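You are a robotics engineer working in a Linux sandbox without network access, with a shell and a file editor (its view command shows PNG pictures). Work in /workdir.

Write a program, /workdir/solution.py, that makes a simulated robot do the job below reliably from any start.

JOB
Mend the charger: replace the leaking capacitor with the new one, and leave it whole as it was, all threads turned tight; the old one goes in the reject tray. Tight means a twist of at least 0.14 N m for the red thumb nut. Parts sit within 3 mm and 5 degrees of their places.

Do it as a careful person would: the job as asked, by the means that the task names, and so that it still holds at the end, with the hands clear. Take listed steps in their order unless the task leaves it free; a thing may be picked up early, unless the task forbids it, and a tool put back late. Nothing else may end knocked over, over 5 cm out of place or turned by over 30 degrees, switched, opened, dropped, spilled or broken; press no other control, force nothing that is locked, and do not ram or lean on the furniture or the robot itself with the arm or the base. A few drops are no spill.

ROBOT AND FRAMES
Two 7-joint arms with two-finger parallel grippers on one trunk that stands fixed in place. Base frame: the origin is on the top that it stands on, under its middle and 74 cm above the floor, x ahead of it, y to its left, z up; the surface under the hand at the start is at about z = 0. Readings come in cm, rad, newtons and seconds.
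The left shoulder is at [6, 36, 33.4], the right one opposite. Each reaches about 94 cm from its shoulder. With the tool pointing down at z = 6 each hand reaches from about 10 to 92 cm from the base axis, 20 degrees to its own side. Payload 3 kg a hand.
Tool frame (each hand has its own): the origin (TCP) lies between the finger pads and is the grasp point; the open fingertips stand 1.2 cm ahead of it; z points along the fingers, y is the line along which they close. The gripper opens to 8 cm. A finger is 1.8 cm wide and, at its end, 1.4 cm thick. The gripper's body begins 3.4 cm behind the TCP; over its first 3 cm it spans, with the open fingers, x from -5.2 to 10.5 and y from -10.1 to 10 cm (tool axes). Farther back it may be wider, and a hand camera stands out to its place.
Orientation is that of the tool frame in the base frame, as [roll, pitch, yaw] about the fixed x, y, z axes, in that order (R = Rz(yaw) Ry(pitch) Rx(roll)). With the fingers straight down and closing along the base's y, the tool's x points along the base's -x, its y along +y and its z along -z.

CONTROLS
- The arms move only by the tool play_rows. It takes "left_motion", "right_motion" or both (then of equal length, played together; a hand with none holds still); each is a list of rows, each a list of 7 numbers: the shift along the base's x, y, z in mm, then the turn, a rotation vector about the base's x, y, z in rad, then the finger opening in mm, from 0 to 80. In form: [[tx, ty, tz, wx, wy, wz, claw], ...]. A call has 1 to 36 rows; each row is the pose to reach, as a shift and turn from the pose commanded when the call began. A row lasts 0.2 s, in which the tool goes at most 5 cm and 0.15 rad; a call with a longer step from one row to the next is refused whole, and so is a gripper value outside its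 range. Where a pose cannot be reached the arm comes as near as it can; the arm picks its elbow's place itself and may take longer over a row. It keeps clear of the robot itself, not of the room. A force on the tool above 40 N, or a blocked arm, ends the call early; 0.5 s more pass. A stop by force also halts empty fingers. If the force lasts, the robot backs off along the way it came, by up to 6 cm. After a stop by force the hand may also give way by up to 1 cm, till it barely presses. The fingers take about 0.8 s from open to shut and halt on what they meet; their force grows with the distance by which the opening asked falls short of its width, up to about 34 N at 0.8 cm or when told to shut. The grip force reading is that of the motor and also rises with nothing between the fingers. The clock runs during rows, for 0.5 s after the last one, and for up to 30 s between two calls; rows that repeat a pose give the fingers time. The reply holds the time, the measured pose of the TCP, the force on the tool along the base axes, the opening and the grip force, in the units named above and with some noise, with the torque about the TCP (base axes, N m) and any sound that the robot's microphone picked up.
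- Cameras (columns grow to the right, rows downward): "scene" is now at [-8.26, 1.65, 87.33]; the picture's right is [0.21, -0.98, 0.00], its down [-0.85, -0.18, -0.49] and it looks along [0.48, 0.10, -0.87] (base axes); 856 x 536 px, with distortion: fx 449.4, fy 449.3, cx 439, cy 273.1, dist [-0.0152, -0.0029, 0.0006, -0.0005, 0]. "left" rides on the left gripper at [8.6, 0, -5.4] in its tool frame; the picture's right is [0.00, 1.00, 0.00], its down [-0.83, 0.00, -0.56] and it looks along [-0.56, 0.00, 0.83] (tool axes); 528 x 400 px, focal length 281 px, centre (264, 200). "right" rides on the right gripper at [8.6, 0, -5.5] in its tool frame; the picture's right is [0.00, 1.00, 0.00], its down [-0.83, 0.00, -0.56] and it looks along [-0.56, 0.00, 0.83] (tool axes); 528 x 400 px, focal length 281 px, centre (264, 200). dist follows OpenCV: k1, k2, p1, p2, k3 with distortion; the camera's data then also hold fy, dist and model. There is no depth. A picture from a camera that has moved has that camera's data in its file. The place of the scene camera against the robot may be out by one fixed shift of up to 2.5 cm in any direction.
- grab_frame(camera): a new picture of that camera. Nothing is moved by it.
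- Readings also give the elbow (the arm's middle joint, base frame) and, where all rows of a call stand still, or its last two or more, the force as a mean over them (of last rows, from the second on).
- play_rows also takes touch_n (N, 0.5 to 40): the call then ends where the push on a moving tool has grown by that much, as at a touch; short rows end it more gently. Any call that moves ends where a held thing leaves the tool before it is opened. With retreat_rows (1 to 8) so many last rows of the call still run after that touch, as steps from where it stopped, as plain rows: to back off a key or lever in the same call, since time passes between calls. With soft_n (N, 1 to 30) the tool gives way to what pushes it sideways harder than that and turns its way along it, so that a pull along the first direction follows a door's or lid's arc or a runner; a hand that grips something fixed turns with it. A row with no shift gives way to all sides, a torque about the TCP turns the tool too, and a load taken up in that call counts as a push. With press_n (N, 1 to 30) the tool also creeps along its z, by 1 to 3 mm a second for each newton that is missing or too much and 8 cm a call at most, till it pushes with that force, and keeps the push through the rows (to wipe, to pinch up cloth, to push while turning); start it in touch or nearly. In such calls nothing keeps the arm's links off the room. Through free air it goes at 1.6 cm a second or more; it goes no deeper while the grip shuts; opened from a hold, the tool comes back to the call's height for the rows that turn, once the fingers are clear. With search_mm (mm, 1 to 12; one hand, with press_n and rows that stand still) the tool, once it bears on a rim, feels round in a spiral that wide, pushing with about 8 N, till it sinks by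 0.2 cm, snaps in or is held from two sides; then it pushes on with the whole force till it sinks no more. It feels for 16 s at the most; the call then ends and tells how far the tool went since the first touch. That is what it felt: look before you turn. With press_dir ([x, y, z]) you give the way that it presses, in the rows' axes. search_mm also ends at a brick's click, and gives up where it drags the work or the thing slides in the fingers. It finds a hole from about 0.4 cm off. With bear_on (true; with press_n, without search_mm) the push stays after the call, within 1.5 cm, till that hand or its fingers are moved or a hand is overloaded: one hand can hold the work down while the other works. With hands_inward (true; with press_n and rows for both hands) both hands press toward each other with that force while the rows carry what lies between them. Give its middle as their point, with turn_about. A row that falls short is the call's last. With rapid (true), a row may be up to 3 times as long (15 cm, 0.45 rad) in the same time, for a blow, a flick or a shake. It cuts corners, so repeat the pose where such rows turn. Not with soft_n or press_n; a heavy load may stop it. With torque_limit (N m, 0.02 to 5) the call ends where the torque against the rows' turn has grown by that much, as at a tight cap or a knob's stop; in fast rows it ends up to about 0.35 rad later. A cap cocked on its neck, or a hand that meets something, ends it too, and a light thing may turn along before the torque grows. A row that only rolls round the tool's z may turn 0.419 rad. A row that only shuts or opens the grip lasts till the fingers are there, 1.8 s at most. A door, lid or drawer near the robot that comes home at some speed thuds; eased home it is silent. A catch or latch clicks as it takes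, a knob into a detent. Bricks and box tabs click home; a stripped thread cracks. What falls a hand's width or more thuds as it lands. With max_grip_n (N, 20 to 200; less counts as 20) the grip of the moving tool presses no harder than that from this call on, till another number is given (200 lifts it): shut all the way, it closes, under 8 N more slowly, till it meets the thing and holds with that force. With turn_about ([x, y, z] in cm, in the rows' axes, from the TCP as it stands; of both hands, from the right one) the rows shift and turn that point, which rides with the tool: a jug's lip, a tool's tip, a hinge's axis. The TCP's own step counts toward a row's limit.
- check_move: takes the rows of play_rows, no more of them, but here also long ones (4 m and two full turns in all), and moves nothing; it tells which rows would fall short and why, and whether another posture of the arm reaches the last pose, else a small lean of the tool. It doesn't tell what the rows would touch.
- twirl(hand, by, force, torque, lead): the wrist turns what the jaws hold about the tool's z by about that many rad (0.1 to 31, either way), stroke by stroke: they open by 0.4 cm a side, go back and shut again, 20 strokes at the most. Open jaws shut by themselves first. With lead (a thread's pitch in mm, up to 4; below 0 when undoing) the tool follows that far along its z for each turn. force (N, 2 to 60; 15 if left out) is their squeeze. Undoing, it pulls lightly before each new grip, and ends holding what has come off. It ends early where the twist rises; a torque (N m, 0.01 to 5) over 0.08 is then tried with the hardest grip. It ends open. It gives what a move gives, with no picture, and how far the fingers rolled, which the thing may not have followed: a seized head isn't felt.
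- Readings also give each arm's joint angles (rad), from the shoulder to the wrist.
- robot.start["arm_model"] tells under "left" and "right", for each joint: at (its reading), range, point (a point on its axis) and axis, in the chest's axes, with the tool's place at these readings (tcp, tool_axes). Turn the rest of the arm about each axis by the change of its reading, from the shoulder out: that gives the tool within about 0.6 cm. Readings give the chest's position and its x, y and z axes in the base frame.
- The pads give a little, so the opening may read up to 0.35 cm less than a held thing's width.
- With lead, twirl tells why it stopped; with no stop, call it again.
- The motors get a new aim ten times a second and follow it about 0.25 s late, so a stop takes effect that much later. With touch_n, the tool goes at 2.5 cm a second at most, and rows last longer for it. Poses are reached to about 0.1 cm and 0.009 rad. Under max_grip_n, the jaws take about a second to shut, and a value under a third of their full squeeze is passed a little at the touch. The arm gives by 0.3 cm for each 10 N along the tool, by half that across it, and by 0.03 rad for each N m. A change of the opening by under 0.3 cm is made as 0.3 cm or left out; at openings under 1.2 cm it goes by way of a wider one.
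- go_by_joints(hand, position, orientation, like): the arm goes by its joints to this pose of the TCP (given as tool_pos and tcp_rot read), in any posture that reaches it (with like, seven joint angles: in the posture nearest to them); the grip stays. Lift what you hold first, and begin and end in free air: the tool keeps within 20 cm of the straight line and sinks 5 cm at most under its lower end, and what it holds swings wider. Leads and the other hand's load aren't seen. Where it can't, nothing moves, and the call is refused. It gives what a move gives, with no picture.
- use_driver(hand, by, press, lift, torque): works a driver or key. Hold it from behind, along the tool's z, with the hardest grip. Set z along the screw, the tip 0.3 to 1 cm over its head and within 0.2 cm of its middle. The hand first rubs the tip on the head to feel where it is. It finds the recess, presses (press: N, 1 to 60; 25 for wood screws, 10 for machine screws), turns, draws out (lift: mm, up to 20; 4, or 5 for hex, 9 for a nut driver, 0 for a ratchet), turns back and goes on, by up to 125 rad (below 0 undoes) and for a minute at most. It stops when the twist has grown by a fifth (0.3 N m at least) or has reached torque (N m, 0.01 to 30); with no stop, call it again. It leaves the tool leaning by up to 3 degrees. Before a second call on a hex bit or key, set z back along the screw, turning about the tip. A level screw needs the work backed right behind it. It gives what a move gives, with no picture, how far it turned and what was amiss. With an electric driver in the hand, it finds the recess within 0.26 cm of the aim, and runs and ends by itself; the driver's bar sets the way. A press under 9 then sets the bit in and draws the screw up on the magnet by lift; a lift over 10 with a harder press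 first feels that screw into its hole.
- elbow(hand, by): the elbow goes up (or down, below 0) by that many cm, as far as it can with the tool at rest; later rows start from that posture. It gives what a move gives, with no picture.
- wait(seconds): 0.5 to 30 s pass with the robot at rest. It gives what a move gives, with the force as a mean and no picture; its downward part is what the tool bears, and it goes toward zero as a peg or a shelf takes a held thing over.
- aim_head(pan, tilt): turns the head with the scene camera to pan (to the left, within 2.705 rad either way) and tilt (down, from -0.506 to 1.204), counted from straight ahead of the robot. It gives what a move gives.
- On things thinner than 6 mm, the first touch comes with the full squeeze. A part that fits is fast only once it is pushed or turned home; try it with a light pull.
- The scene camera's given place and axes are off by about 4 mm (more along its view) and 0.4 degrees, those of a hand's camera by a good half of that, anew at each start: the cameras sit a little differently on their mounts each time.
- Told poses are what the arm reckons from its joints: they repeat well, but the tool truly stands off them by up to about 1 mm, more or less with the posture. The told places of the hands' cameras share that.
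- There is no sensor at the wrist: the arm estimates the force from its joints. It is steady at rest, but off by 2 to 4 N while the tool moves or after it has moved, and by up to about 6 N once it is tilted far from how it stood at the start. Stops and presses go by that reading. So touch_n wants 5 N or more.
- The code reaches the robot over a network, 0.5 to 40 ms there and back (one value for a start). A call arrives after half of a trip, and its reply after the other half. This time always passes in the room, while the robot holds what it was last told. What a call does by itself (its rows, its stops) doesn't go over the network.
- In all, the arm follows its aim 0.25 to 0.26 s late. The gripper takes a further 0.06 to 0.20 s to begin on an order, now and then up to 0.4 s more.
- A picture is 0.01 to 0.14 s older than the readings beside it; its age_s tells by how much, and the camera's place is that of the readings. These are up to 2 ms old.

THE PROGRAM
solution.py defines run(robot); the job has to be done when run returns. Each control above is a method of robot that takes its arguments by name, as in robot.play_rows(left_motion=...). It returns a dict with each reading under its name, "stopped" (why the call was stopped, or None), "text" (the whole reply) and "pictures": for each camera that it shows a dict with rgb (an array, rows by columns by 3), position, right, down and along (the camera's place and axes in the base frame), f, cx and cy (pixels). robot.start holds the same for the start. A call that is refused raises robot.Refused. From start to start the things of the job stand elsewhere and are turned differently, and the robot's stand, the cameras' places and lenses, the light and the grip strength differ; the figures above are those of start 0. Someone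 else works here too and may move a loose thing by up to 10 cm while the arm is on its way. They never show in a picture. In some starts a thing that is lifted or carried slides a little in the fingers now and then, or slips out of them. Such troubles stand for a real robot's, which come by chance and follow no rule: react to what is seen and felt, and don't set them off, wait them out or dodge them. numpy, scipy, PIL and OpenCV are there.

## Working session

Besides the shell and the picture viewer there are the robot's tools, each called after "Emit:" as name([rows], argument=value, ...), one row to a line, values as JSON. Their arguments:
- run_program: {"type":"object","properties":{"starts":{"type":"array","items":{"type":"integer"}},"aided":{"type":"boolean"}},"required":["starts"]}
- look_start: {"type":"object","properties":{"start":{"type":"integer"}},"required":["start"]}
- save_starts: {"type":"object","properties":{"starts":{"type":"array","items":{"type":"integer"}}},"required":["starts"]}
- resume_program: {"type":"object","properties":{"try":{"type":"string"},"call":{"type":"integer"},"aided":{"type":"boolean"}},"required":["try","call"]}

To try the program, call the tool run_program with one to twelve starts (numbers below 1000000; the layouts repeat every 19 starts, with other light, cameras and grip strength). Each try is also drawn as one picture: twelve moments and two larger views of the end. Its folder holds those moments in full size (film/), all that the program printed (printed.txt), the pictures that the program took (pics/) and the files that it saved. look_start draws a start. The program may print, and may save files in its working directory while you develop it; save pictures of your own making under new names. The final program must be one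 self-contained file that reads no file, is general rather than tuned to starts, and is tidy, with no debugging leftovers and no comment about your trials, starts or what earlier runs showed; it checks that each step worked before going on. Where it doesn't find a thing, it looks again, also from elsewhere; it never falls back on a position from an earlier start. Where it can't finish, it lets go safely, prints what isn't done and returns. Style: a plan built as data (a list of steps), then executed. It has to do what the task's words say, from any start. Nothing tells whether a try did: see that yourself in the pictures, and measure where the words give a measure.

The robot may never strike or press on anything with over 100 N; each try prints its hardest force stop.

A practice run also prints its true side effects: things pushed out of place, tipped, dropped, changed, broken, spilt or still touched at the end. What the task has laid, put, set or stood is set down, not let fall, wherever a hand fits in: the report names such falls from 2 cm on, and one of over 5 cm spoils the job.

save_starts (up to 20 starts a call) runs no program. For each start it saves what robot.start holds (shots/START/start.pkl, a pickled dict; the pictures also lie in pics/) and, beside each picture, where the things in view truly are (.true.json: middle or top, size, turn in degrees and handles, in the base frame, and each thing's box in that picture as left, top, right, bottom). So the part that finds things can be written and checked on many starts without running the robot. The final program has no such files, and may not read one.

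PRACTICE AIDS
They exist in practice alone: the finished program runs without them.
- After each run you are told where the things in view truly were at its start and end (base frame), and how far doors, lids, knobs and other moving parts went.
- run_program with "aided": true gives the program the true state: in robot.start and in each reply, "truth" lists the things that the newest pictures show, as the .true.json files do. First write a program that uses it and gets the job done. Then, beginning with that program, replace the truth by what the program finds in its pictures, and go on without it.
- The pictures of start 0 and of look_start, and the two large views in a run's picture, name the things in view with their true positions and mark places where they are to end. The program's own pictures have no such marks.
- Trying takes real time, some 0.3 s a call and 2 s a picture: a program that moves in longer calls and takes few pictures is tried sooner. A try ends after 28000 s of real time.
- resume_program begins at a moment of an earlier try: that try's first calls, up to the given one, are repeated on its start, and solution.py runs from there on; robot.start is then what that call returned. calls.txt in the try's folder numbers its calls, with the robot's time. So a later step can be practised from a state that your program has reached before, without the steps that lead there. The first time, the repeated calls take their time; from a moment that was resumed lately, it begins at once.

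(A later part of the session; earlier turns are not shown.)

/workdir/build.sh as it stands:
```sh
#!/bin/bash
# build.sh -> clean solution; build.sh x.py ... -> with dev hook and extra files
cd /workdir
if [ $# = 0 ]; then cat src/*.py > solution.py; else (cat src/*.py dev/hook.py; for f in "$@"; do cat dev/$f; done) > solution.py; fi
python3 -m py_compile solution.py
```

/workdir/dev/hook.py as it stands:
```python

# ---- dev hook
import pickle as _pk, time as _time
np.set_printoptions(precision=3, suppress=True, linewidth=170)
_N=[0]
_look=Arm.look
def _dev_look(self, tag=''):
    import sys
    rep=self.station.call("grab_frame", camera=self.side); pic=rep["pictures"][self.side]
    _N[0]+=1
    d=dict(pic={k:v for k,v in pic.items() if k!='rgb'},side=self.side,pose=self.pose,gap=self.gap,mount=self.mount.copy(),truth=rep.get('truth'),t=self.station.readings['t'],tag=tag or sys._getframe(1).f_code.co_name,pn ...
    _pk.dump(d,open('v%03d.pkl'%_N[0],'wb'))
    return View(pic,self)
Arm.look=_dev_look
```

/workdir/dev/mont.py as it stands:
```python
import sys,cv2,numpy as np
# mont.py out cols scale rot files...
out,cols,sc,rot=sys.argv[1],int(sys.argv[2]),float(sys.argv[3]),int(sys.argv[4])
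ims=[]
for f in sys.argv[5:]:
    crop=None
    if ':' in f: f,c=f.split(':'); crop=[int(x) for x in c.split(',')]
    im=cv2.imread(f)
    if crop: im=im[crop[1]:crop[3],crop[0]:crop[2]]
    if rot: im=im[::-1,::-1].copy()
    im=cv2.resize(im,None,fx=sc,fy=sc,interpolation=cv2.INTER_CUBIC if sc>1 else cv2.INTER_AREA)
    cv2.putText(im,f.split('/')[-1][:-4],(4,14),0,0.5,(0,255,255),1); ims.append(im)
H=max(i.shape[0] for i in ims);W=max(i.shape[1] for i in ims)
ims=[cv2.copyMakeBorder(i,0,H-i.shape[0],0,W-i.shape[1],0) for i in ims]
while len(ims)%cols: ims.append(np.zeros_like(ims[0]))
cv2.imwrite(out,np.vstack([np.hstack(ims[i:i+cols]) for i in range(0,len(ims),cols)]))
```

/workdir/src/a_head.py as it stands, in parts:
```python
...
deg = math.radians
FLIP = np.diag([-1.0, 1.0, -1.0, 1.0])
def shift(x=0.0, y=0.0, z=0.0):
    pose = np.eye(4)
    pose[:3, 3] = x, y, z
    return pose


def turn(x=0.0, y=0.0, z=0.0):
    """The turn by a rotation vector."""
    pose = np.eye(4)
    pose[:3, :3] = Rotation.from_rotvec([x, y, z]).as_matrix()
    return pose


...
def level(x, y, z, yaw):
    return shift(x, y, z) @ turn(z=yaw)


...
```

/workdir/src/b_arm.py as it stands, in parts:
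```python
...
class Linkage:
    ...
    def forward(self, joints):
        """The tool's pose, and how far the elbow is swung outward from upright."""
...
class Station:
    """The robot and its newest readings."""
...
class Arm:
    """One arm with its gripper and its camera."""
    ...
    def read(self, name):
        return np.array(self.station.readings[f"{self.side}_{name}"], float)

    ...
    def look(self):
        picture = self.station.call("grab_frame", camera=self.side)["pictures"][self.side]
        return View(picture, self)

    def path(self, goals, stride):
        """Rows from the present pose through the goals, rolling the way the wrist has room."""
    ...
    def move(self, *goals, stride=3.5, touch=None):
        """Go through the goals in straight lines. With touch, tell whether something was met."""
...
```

View /tmp/m.png

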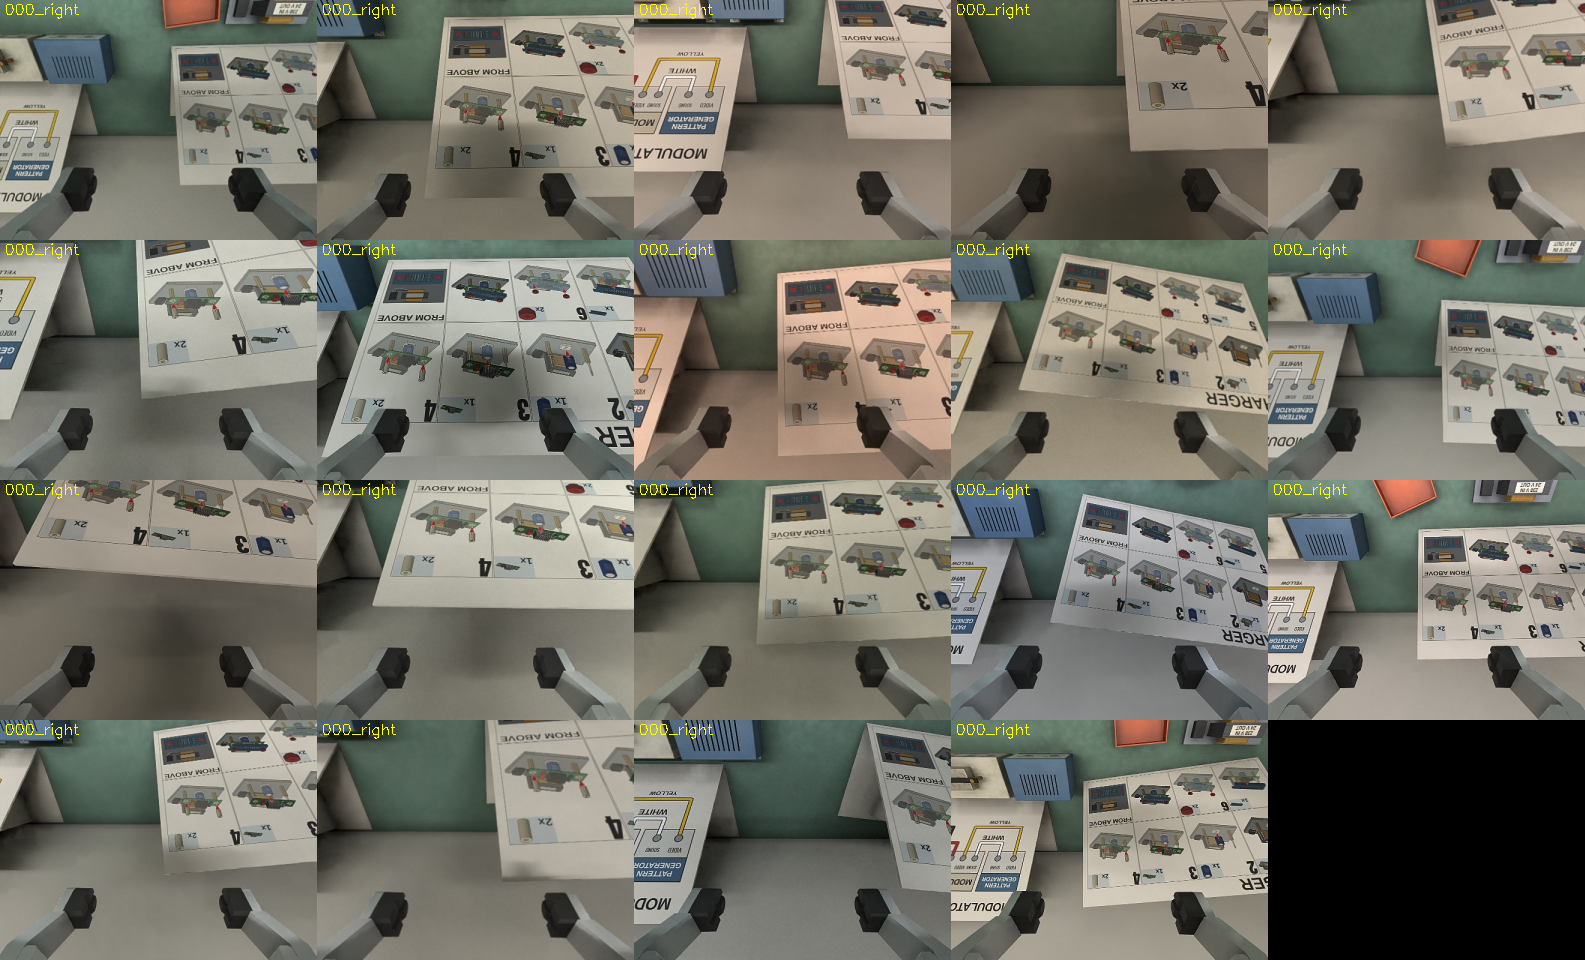

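```bash
cd /workdir && cat > dev/d1.py <<'E'
def run(robot):
    st=Station(robot); L,R=Arm(st,'left'),Arm(st,'right')
    J=lambda a:print(np.round(a.read('joint angles')[[0,1,2,6]],1),'sw%.0f'%math.degrees(a.linkage.forward(a.read('joint angles'))[1]),end=' ')
    nuts=[t['centre'] for t in robot.start['truth'] if t['name']=='red thumb nut']; c=np.mean(nuts,0)
    L.move(level(38,40,32,0)@FLIP,level(30,62,24,deg(45))@FLIP); J(L)
    R.move(level(36,-2,32,deg(90))@FLIP); J(R)
    def cam(x,y,z,yaw,tilt): return level(x,y,z,deg(yaw))@turn(y=deg(tilt))@FLIP@shift(-8.6,0,5.45)
    for s in [(26,-6,40,90,25),(30,17,35,90,5),(38,12,35,180,10)]:
        R.move(cam(*s)); R.look('survey')
    J(R)
    for yaw,back,z in ((225,8,22),(180,7,26),(135,9,22),(90,11,23),(45,7,26),(5,8,22)):
        g=level(c[0],c[1],z,deg(yaw))@shift(-back)@FLIP@shift(-8.6,0,5.45)
        R.move(g); R.look('calib')
    J(R)
E
./build.sh d1.py
```

```text
(no output)
```

Emit:
run_program(starts=[3,6,7,10,13,16,17], aided=true)

```text
start 3: the program ran to its end; ended at 26 s after 20 calls; force stops 0; side effects: none; picture: runs/018_start3/film.png
truly, at the start (base frame, cm): regulator board middle [22.8, 15.0, 7.9], turned -90.0 degrees; slotted guard middle [22.8, 15.0, 9.5], turned -90.0 degrees; new capacitor middle [12.1, 14.3, 1.5], turned -30.0 degrees; red thumb nut middle [22.8, 20.8, 10.9], turned -90.0 degrees; red thumb nut middle [22.8, 9.2, 10.9], turned -90.0 degrees; reject tray top [32.5, -3.2, 0.4], turned 93.0 degrees; charger leaflet middle [52.4, 20.7, 13.3], turned -88.0 degrees; reject tray middle [32.5, -3.2, 1.4], turned -87.0 degrees; charger middle [26.0, 15.0, 5.6], turned -90.0 degrees
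truly, at the end (base frame, cm): regulator board middle [22.8, 15.0, 7.9], turned -90.0 degrees; spacer sleeve middle [22.8, 20.8, 8.5], turned -90.0 degrees; slotted guard middle [22.8, 15.0, 9.5], turned -90.0 degrees; new capacitor middle [12.1, 14.3, 1.5], turned -30.0 degrees; red thumb nut middle [22.8, 20.8, 10.9], turned -90.0 degrees; red thumb nut middle [22.8, 9.2, 10.9], turned -90.0 degrees; leaking capacitor middle [22.8, 15.0, 4.2], turned -90.0 degrees; reject tray top [32.5, -3.2, 0.4], turned 93.0 degrees; charger middle [26.0, 15.0, 5.6], turned -90.0 degrees; capacitor holder middle [11.5, 2.9, 0.6], turned -80.0 degrees; reject tray middle [32.5, -3.2, 1.4], turned -87.0 degrees; charger leaflet middle [52.4, 20.7, 13.3], turned -88.0 degrees; yellow plug middle [22.6, -23.4, 0.7], turned -20.0 degrees; black plug middle [18.7, -24.2, 0.7], turned -20.0 degrees; red plug middle [26.3, -26.2, 0.7], turned -20.0 degrees; white plug middle [15.0, -25.4, 0.7], turned -20.0 degrees
[-0.6 -0.5 -0.2  0.1] sw6 [ 0.6 -0.3  0.2 -0.8] sw-4 [ 0.5 -0.   0.6 -1.9] sw-0 [0.9 0.2 0.3 1.2] sw4

start 6: the program ran to its end; ended at 25 s after 20 calls; force stops 0; side effects: none; picture: runs/018_start6/film.png
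truly, at the start (base frame, cm): regulator board middle [27.8, 15.0, 7.9], turned -90.0 degrees; slotted guard middle [27.8, 15.0, 9.5], turned -90.0 degrees; new capacitor middle [26.6, 30.3, 1.5], turned 42.0 degrees; red thumb nut middle [27.8, 20.8, 10.9], turned -90.0 degrees; red thumb nut middle [27.8, 9.2, 10.9], turned -90.0 degrees; leaking capacitor middle [27.8, 15.0, 4.2], turned -90.0 degrees; reject tray top [33.1, -2.4, 0.4], turned 77.0 degrees; charger leaflet middle [51.6, 6.3, 13.3], turned -90.0 degrees; reject tray middle [33.1, -2.4, 1.4], turned -103.0 degrees; charger middle [31.0, 15.0, 5.6], turned -90.0 degrees; red plug middle [31.3, -26.2, 0.7], turned -20.0 degrees; yellow plug middle [27.6, -23.4, 0.7], turned -20.0 degrees; capacitor holder middle [15.5, 2.7, 0.6], turned -126.0 degrees
truly, at the end (base frame, cm): regulator board middle [27.8, 15.0, 7.9], turned -90.0 degrees; spacer sleeve middle [27.8, 20.8, 8.5], turned -90.0 degrees; slotted guard middle [27.8, 15.0, 9.5], turned -90.0 degrees; new capacitor middle [26.6, 30.3, 1.5], turned 42.0 degrees; red thumb nut middle [27.8, 20.8, 10.9], turned -90.0 degrees; red thumb nut middle [27.8, 9.2, 10.9], turned -90.0 degrees; leaking capacitor middle [27.8, 15.0, 4.2], turned -90.0 degrees; reject tray top [33.1, -2.4, 0.4], turned 77.0 degrees; charger middle [31.0, 15.0, 5.6], turned -90.0 degrees; capacitor holder middle [15.5, 2.7, 0.6], turned -126.0 degrees; reject tray middle [33.1, -2.4, 1.4], turned -103.0 degrees; charger leaflet middle [51.6, 6.3, 13.3], turned -90.0 degrees; yellow plug middle [27.6, -23.4, 0.7], turned -20.0 degrees; black plug middle [23.7, -24.2, 0.7], turned -20.0 degrees; red plug middle [31.3, -26.2, 0.7], turned -20.0 degrees; white plug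 middle [20.0, -25.4, 0.7], turned -20.0 degrees
[-0.7 -0.5 -0.2  0. ] sw5 [ 0.7 -0.3  0.1 -0.7] sw-2 [ 0.7 -0.   0.4 -1.9] sw-0 [1.1 0.3 0.1 1.1] sw1

start 7: the program ran to its end; ended at 25 s after 20 calls; force stops 0; side effects: none; picture: runs/018_start7/film.png
truly, at the start (base frame, cm): regulator board middle [32.8, 15.0, 7.9], turned -90.0 degrees; spacer sleeve middle [32.8, 20.8, 8.5], turned -90.0 degrees; slotted guard middle [32.8, 15.0, 9.5], turned -90.0 degrees; new capacitor middle [18.4, 9.8, 1.5], turned 77.0 degrees; red thumb nut middle [32.8, 20.8, 10.9], turned -90.0 degrees; red thumb nut middle [32.8, 9.2, 10.9], turned -90.0 degrees; leaking capacitor middle [32.8, 15.0, 4.2], turned -90.0 degrees; reject tray top [40.2, -3.4, 0.4], turned 89.0 degrees; charger leaflet middle [59.1, 11.2, 13.3], turned -85.0 degrees; reject tray middle [40.2, -3.4, 1.4], turned -91.0 degrees; capacitor holder middle [30.5, 0.4, 0.6], turned -102.0 degrees; red plug middle [36.3, -26.2, 0.7], turned -20.0 degrees; charger middle [36.0, 15.0, 5.6], turned -90.0 degrees; yellow plug middle [32.6, -23.4, 0.7], turned -20.0 degrees; black plug middle [28.7, -24.2, 0.7], turned -20.0 degrees
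truly, at the end (base frame, cm): regulator board middle [32.8, 15.0, 7.9], turned -90.0 degrees; spacer sleeve middle [32.8, 20.8, 8.5], turned -90.0 degrees; slotted guard middle [32.8, 15.0, 9.5], turned -90.0 degrees; new capacitor middle [18.4, 9.8, 1.5], turned 77.0 degrees; red thumb nut middle [32.8, 20.8, 10.9], turned -90.0 degrees; red thumb nut middle [32.8, 9.2, 10.9], turned -90.0 degrees; leaking capacitor middle [32.8, 15.0, 4.2], turned -90.0 degrees; reject tray top [40.2, -3.4, 0.4], turned 89.0 degrees; charger middle [36.0, 15.0, 5.6], turned -90.0 degrees; capacitor holder middle [30.5, 0.4, 0.6], turned -102.0 degrees; reject tray middle [40.2, -3.4, 1.4], turned -91.0 degrees; charger leaflet middle [59.1, 11.2, 13.3], turned -85.0 degrees; yellow plug middle [32.6, -23.4, 0.7], turned -20.0 degrees; black plug middle [28.7, -24.2, 0.7], turned -20.0 degrees; red plug middle [36.3, -26.2, 0.7], turned -20.0 degrees; white plug middle [25.0, -25.4, 0.7], turned -20.0 degrees
[-0.5 -0.5 -0.3  0.1] sw9 [ 0.6 -0.3  0.2 -0.8] sw-4 [ 0.5 -0.   0.6 -1.9] sw-0 [1.  0.3 0.1 1. ] sw2

start 10: the program ran to its end; ended at 26 s after 20 calls; force stops 0; side effects: none; picture: runs/018_start10/film.png
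truly, at the start (base frame, cm): regulator board middle [27.8, 15.0, 7.9], turned -90.0 degrees; slotted guard middle [27.8, 15.0, 9.5], turned -90.0 degrees; new capacitor middle [17.9, 13.3, 1.5], turned 37.0 degrees; red thumb nut middle [27.8, 20.8, 10.9], turned -90.0 degrees; red thumb nut middle [27.8, 9.2, 10.9], turned -90.0 degrees; leaking capacitor middle [27.8, 15.0, 4.2], turned -90.0 degrees; reject tray top [34.0, -5.5, 0.4], turned 86.0 degrees; charger leaflet middle [54.3, 11.9, 13.3], turned -95.0 degrees; reject tray middle [34.0, -5.5, 1.4], turned -94.0 degrees; charger middle [31.0, 15.0, 5.6], turned -90.0 degrees
truly, at the end (base frame, cm): regulator board middle [27.8, 15.0, 7.9], turned -90.0 degrees; spacer sleeve middle [27.8, 20.8, 8.5], turned -90.0 degrees; slotted guard middle [27.8, 15.0, 9.5], turned -90.0 degrees; new capacitor middle [17.9, 13.3, 1.5], turned 37.0 degrees; red thumb nut middle [27.8, 20.8, 10.9], turned -90.0 degrees; red thumb nut middle [27.8, 9.2, 10.9], turned -90.0 degrees; leaking capacitor middle [27.8, 15.0, 4.2], turned -90.0 degrees; reject tray top [34.0, -5.5, 0.4], turned 86.0 degrees; charger middle [31.0, 15.0, 5.6], turned -90.0 degrees; capacitor holder middle [19.8, -2.3, 0.6], turned -101.0 degrees; reject tray middle [34.0, -5.5, 1.4], turned -94.0 degrees; charger leaflet middle [54.3, 11.9, 13.3], turned -95.0 degrees; yellow plug middle [27.6, -23.4, 0.7], turned -20.0 degrees; black plug middle [23.7, -24.2, 0.7], turned -20.0 degrees; red plug middle [31.3, -26.2, 0.7], turned -20.0 degrees; white plug middle [20.0, -25.4, 0.7], turned -20.0 degrees
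[-0.6 -0.5 -0.2  0.1] sw7 [ 0.6 -0.3  0.2 -0.8] sw-4 [ 0.5 -0.   0.6 -1.9] sw-0 [1.  0.3 0.2 1.1] sw3

start 13: the program ran to its end; ended at 25 s after 20 calls; force stops 0; side effects: none; picture: runs/018_start13/film.png
truly, at the start (base frame, cm): regulator board middle [27.8, 25.0, 7.9], turned -90.0 degrees; slotted guard middle [27.8, 25.0, 9.5], turned -90.0 degrees; new capacitor middle [36.6, 43.4, 1.5], turned -31.0 degrees; red thumb nut middle [27.8, 30.8, 10.9], turned -90.0 degrees; red thumb nut middle [27.8, 19.2, 10.9], turned -90.0 degrees; leaking capacitor middle [27.8, 25.0, 4.2], turned -90.0 degrees; reject tray top [32.1, 5.7, 0.4], turned 87.0 degrees; charger leaflet middle [54.2, 20.5, 13.3], turned -100.0 degrees; charger middle [31.0, 25.0, 5.6], turned -90.0 degrees; reject tray middle [32.1, 5.7, 1.4], turned -93.0 degrees
truly, at the end (base frame, cm): regulator board middle [27.8, 25.0, 7.9], turned -90.0 degrees; spacer sleeve middle [27.8, 30.8, 8.5], turned -90.0 degrees; slotted guard middle [27.8, 25.0, 9.5], turned -90.0 degrees; new capacitor middle [36.6, 43.4, 1.5], turned -31.0 degrees; red thumb nut middle [27.8, 30.8, 10.9], turned -90.0 degrees; red thumb nut middle [27.8, 19.2, 10.9], turned -90.0 degrees; leaking capacitor middle [27.8, 25.0, 4.2], turned -90.0 degrees; reject tray top [32.1, 5.7, 0.4], turned 87.0 degrees; charger middle [31.0, 25.0, 5.6], turned -90.0 degrees; capacitor holder middle [16.5, 15.3, 0.6], turned -105.0 degrees; reject tray middle [32.1, 5.7, 1.4], turned -93.0 degrees; charger leaflet middle [54.2, 20.5, 13.3], turned -100.0 degrees; yellow plug middle [27.6, -13.4, 0.7], turned -20.0 degrees; black plug middle [23.7, -14.2, 0.7], turned -20.0 degrees; red plug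 middle [31.3, -16.2, 0.7], turned -20.0 degrees; white plug middle [20.0, -15.4, 0.7], turned -20.0 degrees
[-0.6 -0.5 -0.3  0.1] sw8 [ 0.8 -0.3  0.1 -0.7] sw-1 [ 0.7 -0.   0.4 -1.9] sw-0 [ 1.2  0.5 -0.   1.1] sw-1

start 16: the program ran to its end; ended at 25 s after 20 calls; force stops 0; side effects: none; picture: runs/018_start16/film.png
truly, at the start (base frame, cm): regulator board middle [22.8, 20.0, 7.9], turned -90.0 degrees; slotted guard middle [22.8, 20.0, 9.5], turned -90.0 degrees; new capacitor middle [11.3, 17.3, 1.5], turned -106.0 degrees; red thumb nut middle [22.8, 25.8, 10.9], turned -90.0 degrees; red thumb nut middle [22.8, 14.2, 10.9], turned -90.0 degrees; leaking capacitor middle [22.8, 20.0, 4.2], turned -90.0 degrees; reject tray top [27.9, -0.5, 0.4], turned 86.0 degrees; charger leaflet middle [46.4, 26.0, 13.3], turned -87.0 degrees; charger middle [26.0, 20.0, 5.6], turned -90.0 degrees; reject tray middle [27.9, -0.5, 1.4], turned -94.0 degrees
truly, at the end (base frame, cm): regulator board middle [22.8, 20.0, 7.9], turned -90.0 degrees; spacer sleeve middle [22.8, 25.8, 8.5], turned -90.0 degrees; slotted guard middle [22.8, 20.0, 9.5], turned -90.0 degrees; new capacitor middle [11.3, 17.3, 1.5], turned -106.0 degrees; red thumb nut middle [22.8, 25.8, 10.9], turned -90.0 degrees; red thumb nut middle [22.8, 14.2, 10.9], turned -90.0 degrees; leaking capacitor middle [22.8, 20.0, 4.2], turned -90.0 degrees; reject tray top [27.9, -0.5, 0.4], turned 86.0 degrees; charger middle [26.0, 20.0, 5.6], turned -90.0 degrees; capacitor holder middle [13.9, 6.1, 0.6], turned -91.0 degrees; charger leaflet middle [46.4, 26.0, 13.3], turned -87.0 degrees; reject tray middle [27.9, -0.5, 1.4], turned -94.0 degrees; yellow plug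 middle [22.6, -18.4, 0.7], turned -20.0 degrees; black plug middle [18.7, -19.2, 0.7], turned -20.0 degrees; red plug middle [26.3, -21.2, 0.7], turned -20.0 degrees; white plug middle [15.0, -20.4, 0.7], turned -20.0 degrees
[-0.4 -0.5 -0.4  0.2] sw13 [ 0.7 -0.3  0.1 -0.8] sw-2 [ 0.6 -0.   0.5 -1.9] sw-0 [1.2 0.3 0.1 1.2] sw1

start 17: the program ran to its end; ended at 26 s after 20 calls; force stops 0; side effects: none; picture: runs/018_start17/film.png
truly, at the start (base frame, cm): regulator board middle [32.8, 15.0, 7.9], turned -90.0 degrees; slotted guard middle [32.8, 15.0, 9.5], turned -90.0 degrees; new capacitor middle [24.1, -9.1, 1.5], turned 48.0 degrees; red thumb nut middle [32.8, 20.8, 10.9], turned -90.0 degrees; red thumb nut middle [32.8, 9.2, 10.9], turned -90.0 degrees; leaking capacitor middle [32.8, 15.0, 4.2], turned -90.0 degrees; reject tray top [39.2, -6.0, 0.4], turned 101.0 degrees; charger leaflet middle [60.6, 20.9, 13.3], turned -97.0 degrees; reject tray middle [39.2, -6.0, 1.4], turned -79.0 degrees; charger middle [36.0, 15.0, 5.6], turned -90.0 degrees; red plug middle [36.3, -26.2, 0.7], turned -20.0 degrees; yellow plug middle [32.6, -23.4, 0.7], turned -20.0 degrees; wiring chart middle [64.9, -48.0, 13.3], turned -90.0 degrees; black plug middle [28.7, -24.2, 0.7], turned -20.0 degrees
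truly, at the end (base frame, cm): regulator board middle [32.8, 15.0, 7.9], turned -90.0 degrees; spacer sleeve middle [32.8, 20.8, 8.5], turned -90.0 degrees; slotted guard middle [32.8, 15.0, 9.5], turned -90.0 degrees; new capacitor middle [24.1, -9.1, 1.5], turned 48.0 degrees; red thumb nut middle [32.8, 20.8, 10.9], turned -90.0 degrees; red thumb nut middle [32.8, 9.2, 10.9], turned -90.0 degrees; leaking capacitor middle [32.8, 15.0, 4.2], turned -90.0 degrees; reject tray top [39.2, -6.0, 0.4], turned 101.0 degrees; charger middle [36.0, 15.0, 5.6], turned -90.0 degrees; capacitor holder middle [22.0, 3.6, 0.6], turned -93.0 degrees; reject tray middle [39.2, -6.0, 1.4], turned -79.0 degrees; charger leaflet middle [60.6, 20.9, 13.3], turned -97.0 degrees; yellow plug middle [32.6, -23.4, 0.7], turned -20.0 degrees; black plug middle [28.7, -24.2, 0.7], turned -20.0 degrees; red plug middle [36.3, -26.2, 0.7], turned -20.0 degrees; white plug middle [25.0, -25.4, 0.7], turned -20.0 degrees
[-0.5 -0.5 -0.3  0.1] sw9 [ 0.6 -0.3  0.2 -0.8] sw-4 [ 0.5  0.   0.6 -1.9] sw0 [0.9 0.3 0.1 1. ] sw2
```

```bash
cd /workdir && python3 dev/mont.py /tmp/m.png 4 0.75 0 $(for i in 3 7 13 16; do ls runs/018_start$i/pics/*_right.png | sed -n '2p;3p;4p;8p'; done)
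```

```text
(no output)
```

View /tmp/m.png

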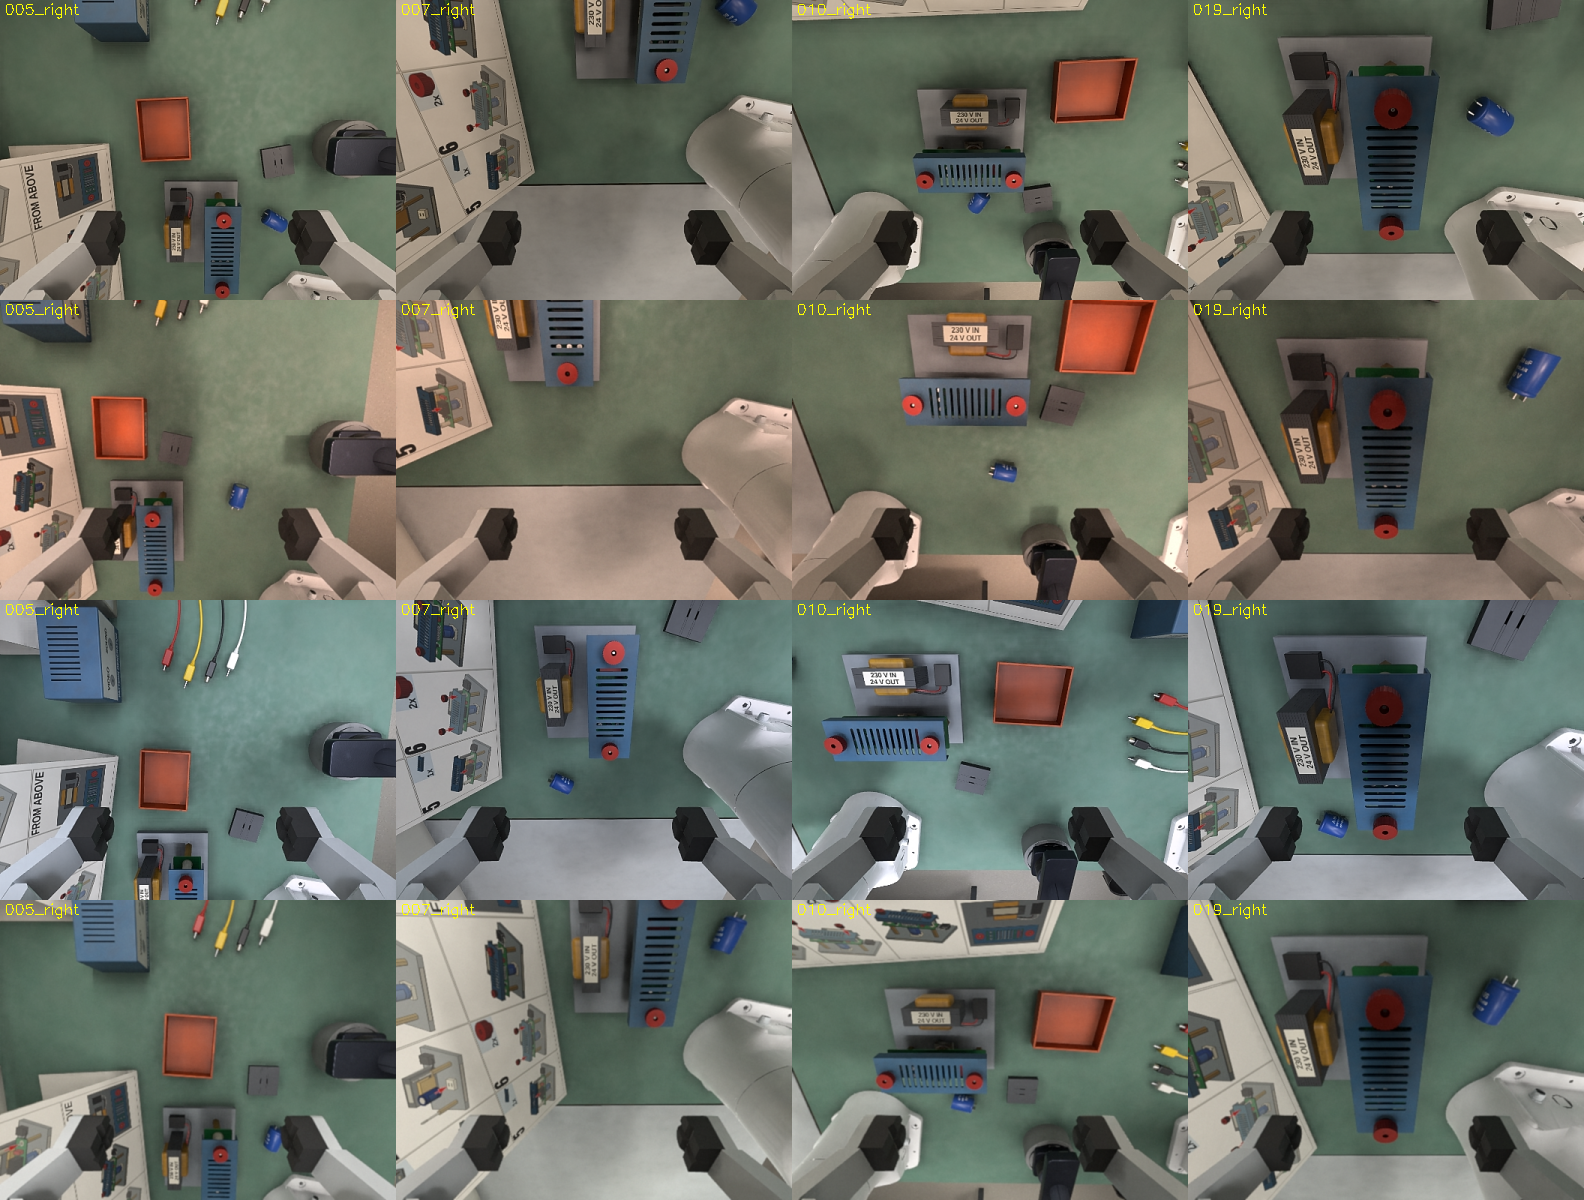

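```bash
cd /workdir && for r in 007 008 009 014 015; do ls runs/${r}_start0/pics/*_right.png | xargs -n1 basename | tr '\n' ' '; echo; done; python3 dev/mont.py /tmp/m.png 4 0.75 0 $(ls runs/008_start0/pics/*_right.png | tail -4) $(ls runs/009_start0/pics/*_right.png | tail -8) $(ls runs/015_start0/pics/*_right.png | tail -4)
```

```text
036_right.png 040_right.png 043_right.png 047_right.png 049_right.png 052_right.png 059_right.png 063_right.png 066_right.png 070_right.png 074_right.png 077_right.png 
078_right.png 089_right.png 091_right.png 093_right.png 099_right.png 103_right.png 105_right.png 108_right.png 111_right.png 
121_right.png 134_right.png 136_right.png 140_right.png 
152_right.png 156_right.png 159_right.png 161_right.png 164_right.png 172_right.png 
183_right.png 185_right.png 189_right.png 193_right.png 198_right.png 202_right.png 206_right.png 
```

View /tmp/m.png

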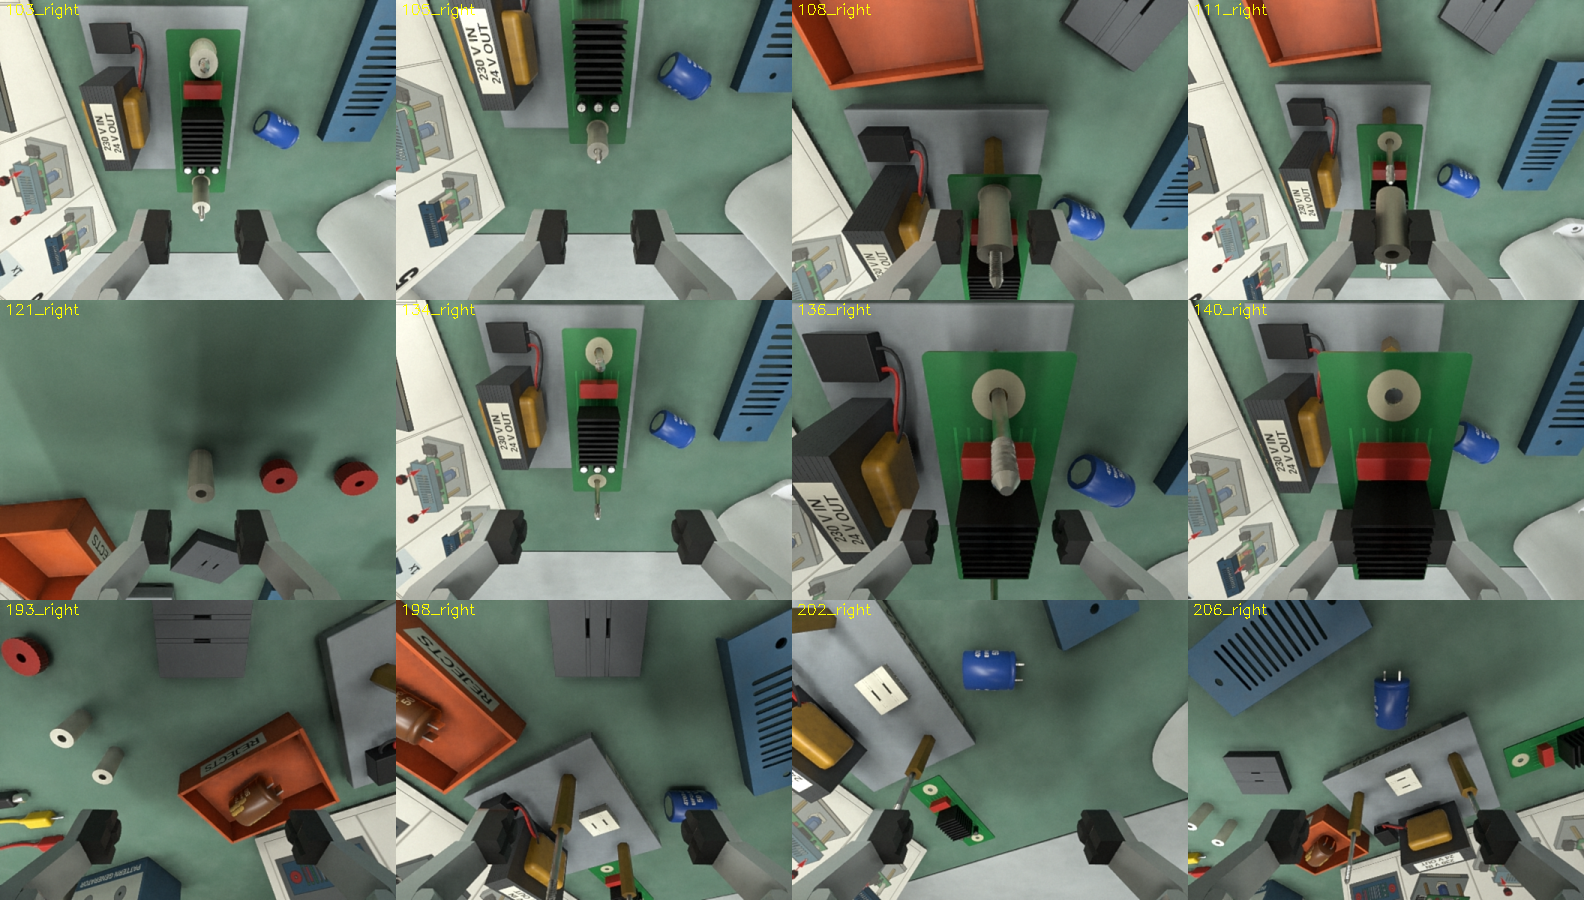

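```bash
cd /workdir && cat > dev/ds.py <<'E'
import pickle,glob,json,cv2,numpy as np
def load(f):
    d=pickle.load(open(f,'rb')); d['pic']['rgb']=cv2.imdecode(d['png'],1); d['file']=f; return d
def old(f):
    j=json.load(open(f[:-4]+'.json')); j=j.get('camera',j)
    p={k:np.array(v) if isinstance(v,list) else v for k,v in j.items()}; p['rgb']=cv2.imread(f)[:,:,::-1].copy(); return p
def proj(p,X):
    d=np.array(X,float)-p['position']; z=d@p['along']; return np.stack([p['cx']+p['f']*(d@p['right'])/z,p['cy']+p['f']*(d@p['down'])/z],-1)
def tr(d,n): return [t for t in d['truth'] if t['name']==n and 'centre' in t]
E
cat > /tmp/c.py <<'E'
import sys; sys.path.insert(0,'dev')
from ds import *
np.set_printoptions(precision=2,suppress=True,linewidth=200)
for r in sorted(glob.glob('runs/01[78]_start*')):
    ds=[load(f) for f in sorted(glob.glob(r+'/v*.pkl'))]
    mats=[]
    for d in ds:
        im=cv2.blur(d['pic']['rgb'].astype(np.float32),(5,5))+4
        a=np.log(im[...,0]/im[...,1]); b=np.log(im[...,2]/im[...,1]); m=(a+b<-.3)&(a+b>-.9)&(abs(a-b)<.5)&(im[...,1]>40)
        mats.append([np.median(a[m]),np.median(b[m]),np.median(im[...,1][m])])
    mats=np.array(mats); m0=np.median(mats,0)
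    print(r[5:],'mat',m0,'sd',mats.std(0),end=' ')
    c=np.array(tr(ds[6],'charger')[0]['centre'])
    out=[]
    for nm,X,vs in(('nut',[-3.2+.7,-5.8,11.6],(4,6)),('guard',[-3.2+2.3,0,10.3],(4,6)),('plate',[5.5,-7.5,.8],(2,6)),):
        v=[]
        for i in vs:
            u=proj(ds[i]['pic'],[c[0]+X[0],c[1]+X[1],X[2]]).round().astype(int)
            px=ds[i]['pic']['rgb'][max(0,u[1]-2):u[1]+3,u[0]-2:u[0]+3].reshape(-1,3).mean(0)+4
            v.append([np.log(px[0]/px[1])-m0[0],np.log(px[2]/px[1])-m0[1],np.log(px.mean()/m0[2])])
        print(nm,np.array(v[1]),end=' ')
    print()
E
python3 /tmp/c.py; cat runs/009_start0/pics/140_right.json
```

```text
017_start0 mat [ -0.24  -0.14 119.04] sd [0.   0.   8.51] nut [ 1.01  0.15 -0.39] guard [-0.08  0.31 -0.28] plate [ 0.21  0.11 -0.65] 
017_start1 mat [ -0.19  -0.17 104.48] sd [0.   0.   5.51] nut [ 1.44 -0.09 -0.81] guard [-0.14  0.34 -0.44] plate [0.19 0.14 0.06] 
017_start2 mat [ -0.16  -0.16 115.88] sd [0.   0.   5.46] nut [ 1.26  0.01 -0.36] guard [-0.07  0.31 -0.22] plate [ 0.2   0.14 -0.06] 
018_start10 mat [-0.19 -0.16 90.04] sd [0.   0.   8.25] nut [ 1.43 -0.08 -0.93] guard [-0.16  0.35 -0.32] plate [0.19 0.15 0.01] 
018_start13 mat [ -0.25  -0.06 113.6 ] sd [0.   0.   7.63] nut [ 1.5  -0.1  -1.22] guard [-0.19  0.36 -0.47] plate [ 0.18  0.16 -0.31] 
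018_start16 mat [ -0.21  -0.13 107.04] sd [0.   0.   5.89] nut [ 1.5  -0.12 -1.13] guard [-0.19  0.34 -0.41] plate [ 0.18  0.15 -0.08] 
018_start17 mat [-0.25 -0.12 87.  ] sd [0.   0.   6.35] nut [ 1.36 -0.02 -0.71] guard [-0.12  0.34 -0.16] plate [0.19 0.17 0.02] 
018_start3 mat [ -0.14  -0.19 106.88] sd [0.   0.   7.93] nut [ 0.53  0.3  -0.9 ] guard [-0.03  0.29 -0.36] plate [ 0.18  0.15 -0.19] 
018_start6 mat [ -0.26  -0.11 114.64] sd [ 0.    0.   12.59] nut [ 1.54 -0.12 -1.21] guard [-0.17  0.34 -0.49] plate [ 0.19  0.15 -0.13] 
018_start7 mat [-0.08 -0.23 86.8 ] sd [ 0.03  0.04 17.08] nut [ 1.38 -0.03 -0.68] guard [-0.08  0.34 -0.22] plate [ 0.21  0.16 -0.18] 
{"position": [32.79, 6.36, 19.44], "right": [-1.0, -0.0007, 0.0012], "down": [0.0, 0.827, 0.5621], "along": [-0.0014, 0.5621, -0.827], "f": 281.2, "cx": 264.0, "cy": 200.0, "age_s": 0.026}
```

```bash
cd /workdir && cat > /tmp/rect.py <<'E'
import sys; sys.path.insert(0,'dev')
from ds import *
# rectified views in charger frame at several heights
ds=[load(f) for f in sorted(glob.glob('runs/017_start0/v*.pkl'))]
rows=[]
for z in (0.8,5.0,6.0):
    r=[]
    for i in (2,6,7):
        xs,ys=np.meshgrid(np.arange(-10,10,.04),np.arange(-12,2,.04))
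        X=np.stack([32.8-ys,15+xs,xs*0+z],-1); u=proj(ds[i]['pic'],X).astype(np.float32)
        im=cv2.remap(ds[i]['pic']['rgb'][:,:,::-1],u[...,0],u[...,1],cv2.INTER_LINEAR)
        for k in range(-10,10,2):
            cv2.line(im,(int((k+10)*25),0),(int((k+10)*25),8),(0,255,255));cv2.putText(im,str(k),(int((k+10)*25),20),0,.4,(0,255,255))
        for k in range(-12,2,2):
            cv2.line(im,(0,int((k+12)*25)),(8,int((k+12)*25)),(0,255,255));cv2.putText(im,str(k),(10,int((k+12)*25)),0,.4,(0,255,255))
        r.append(im)
    rows.append(np.hstack(r))
cv2.imwrite('/tmp/m.png',np.vstack(rows))
E
python3 /tmp/rect.py
```

```text
(no output)
```

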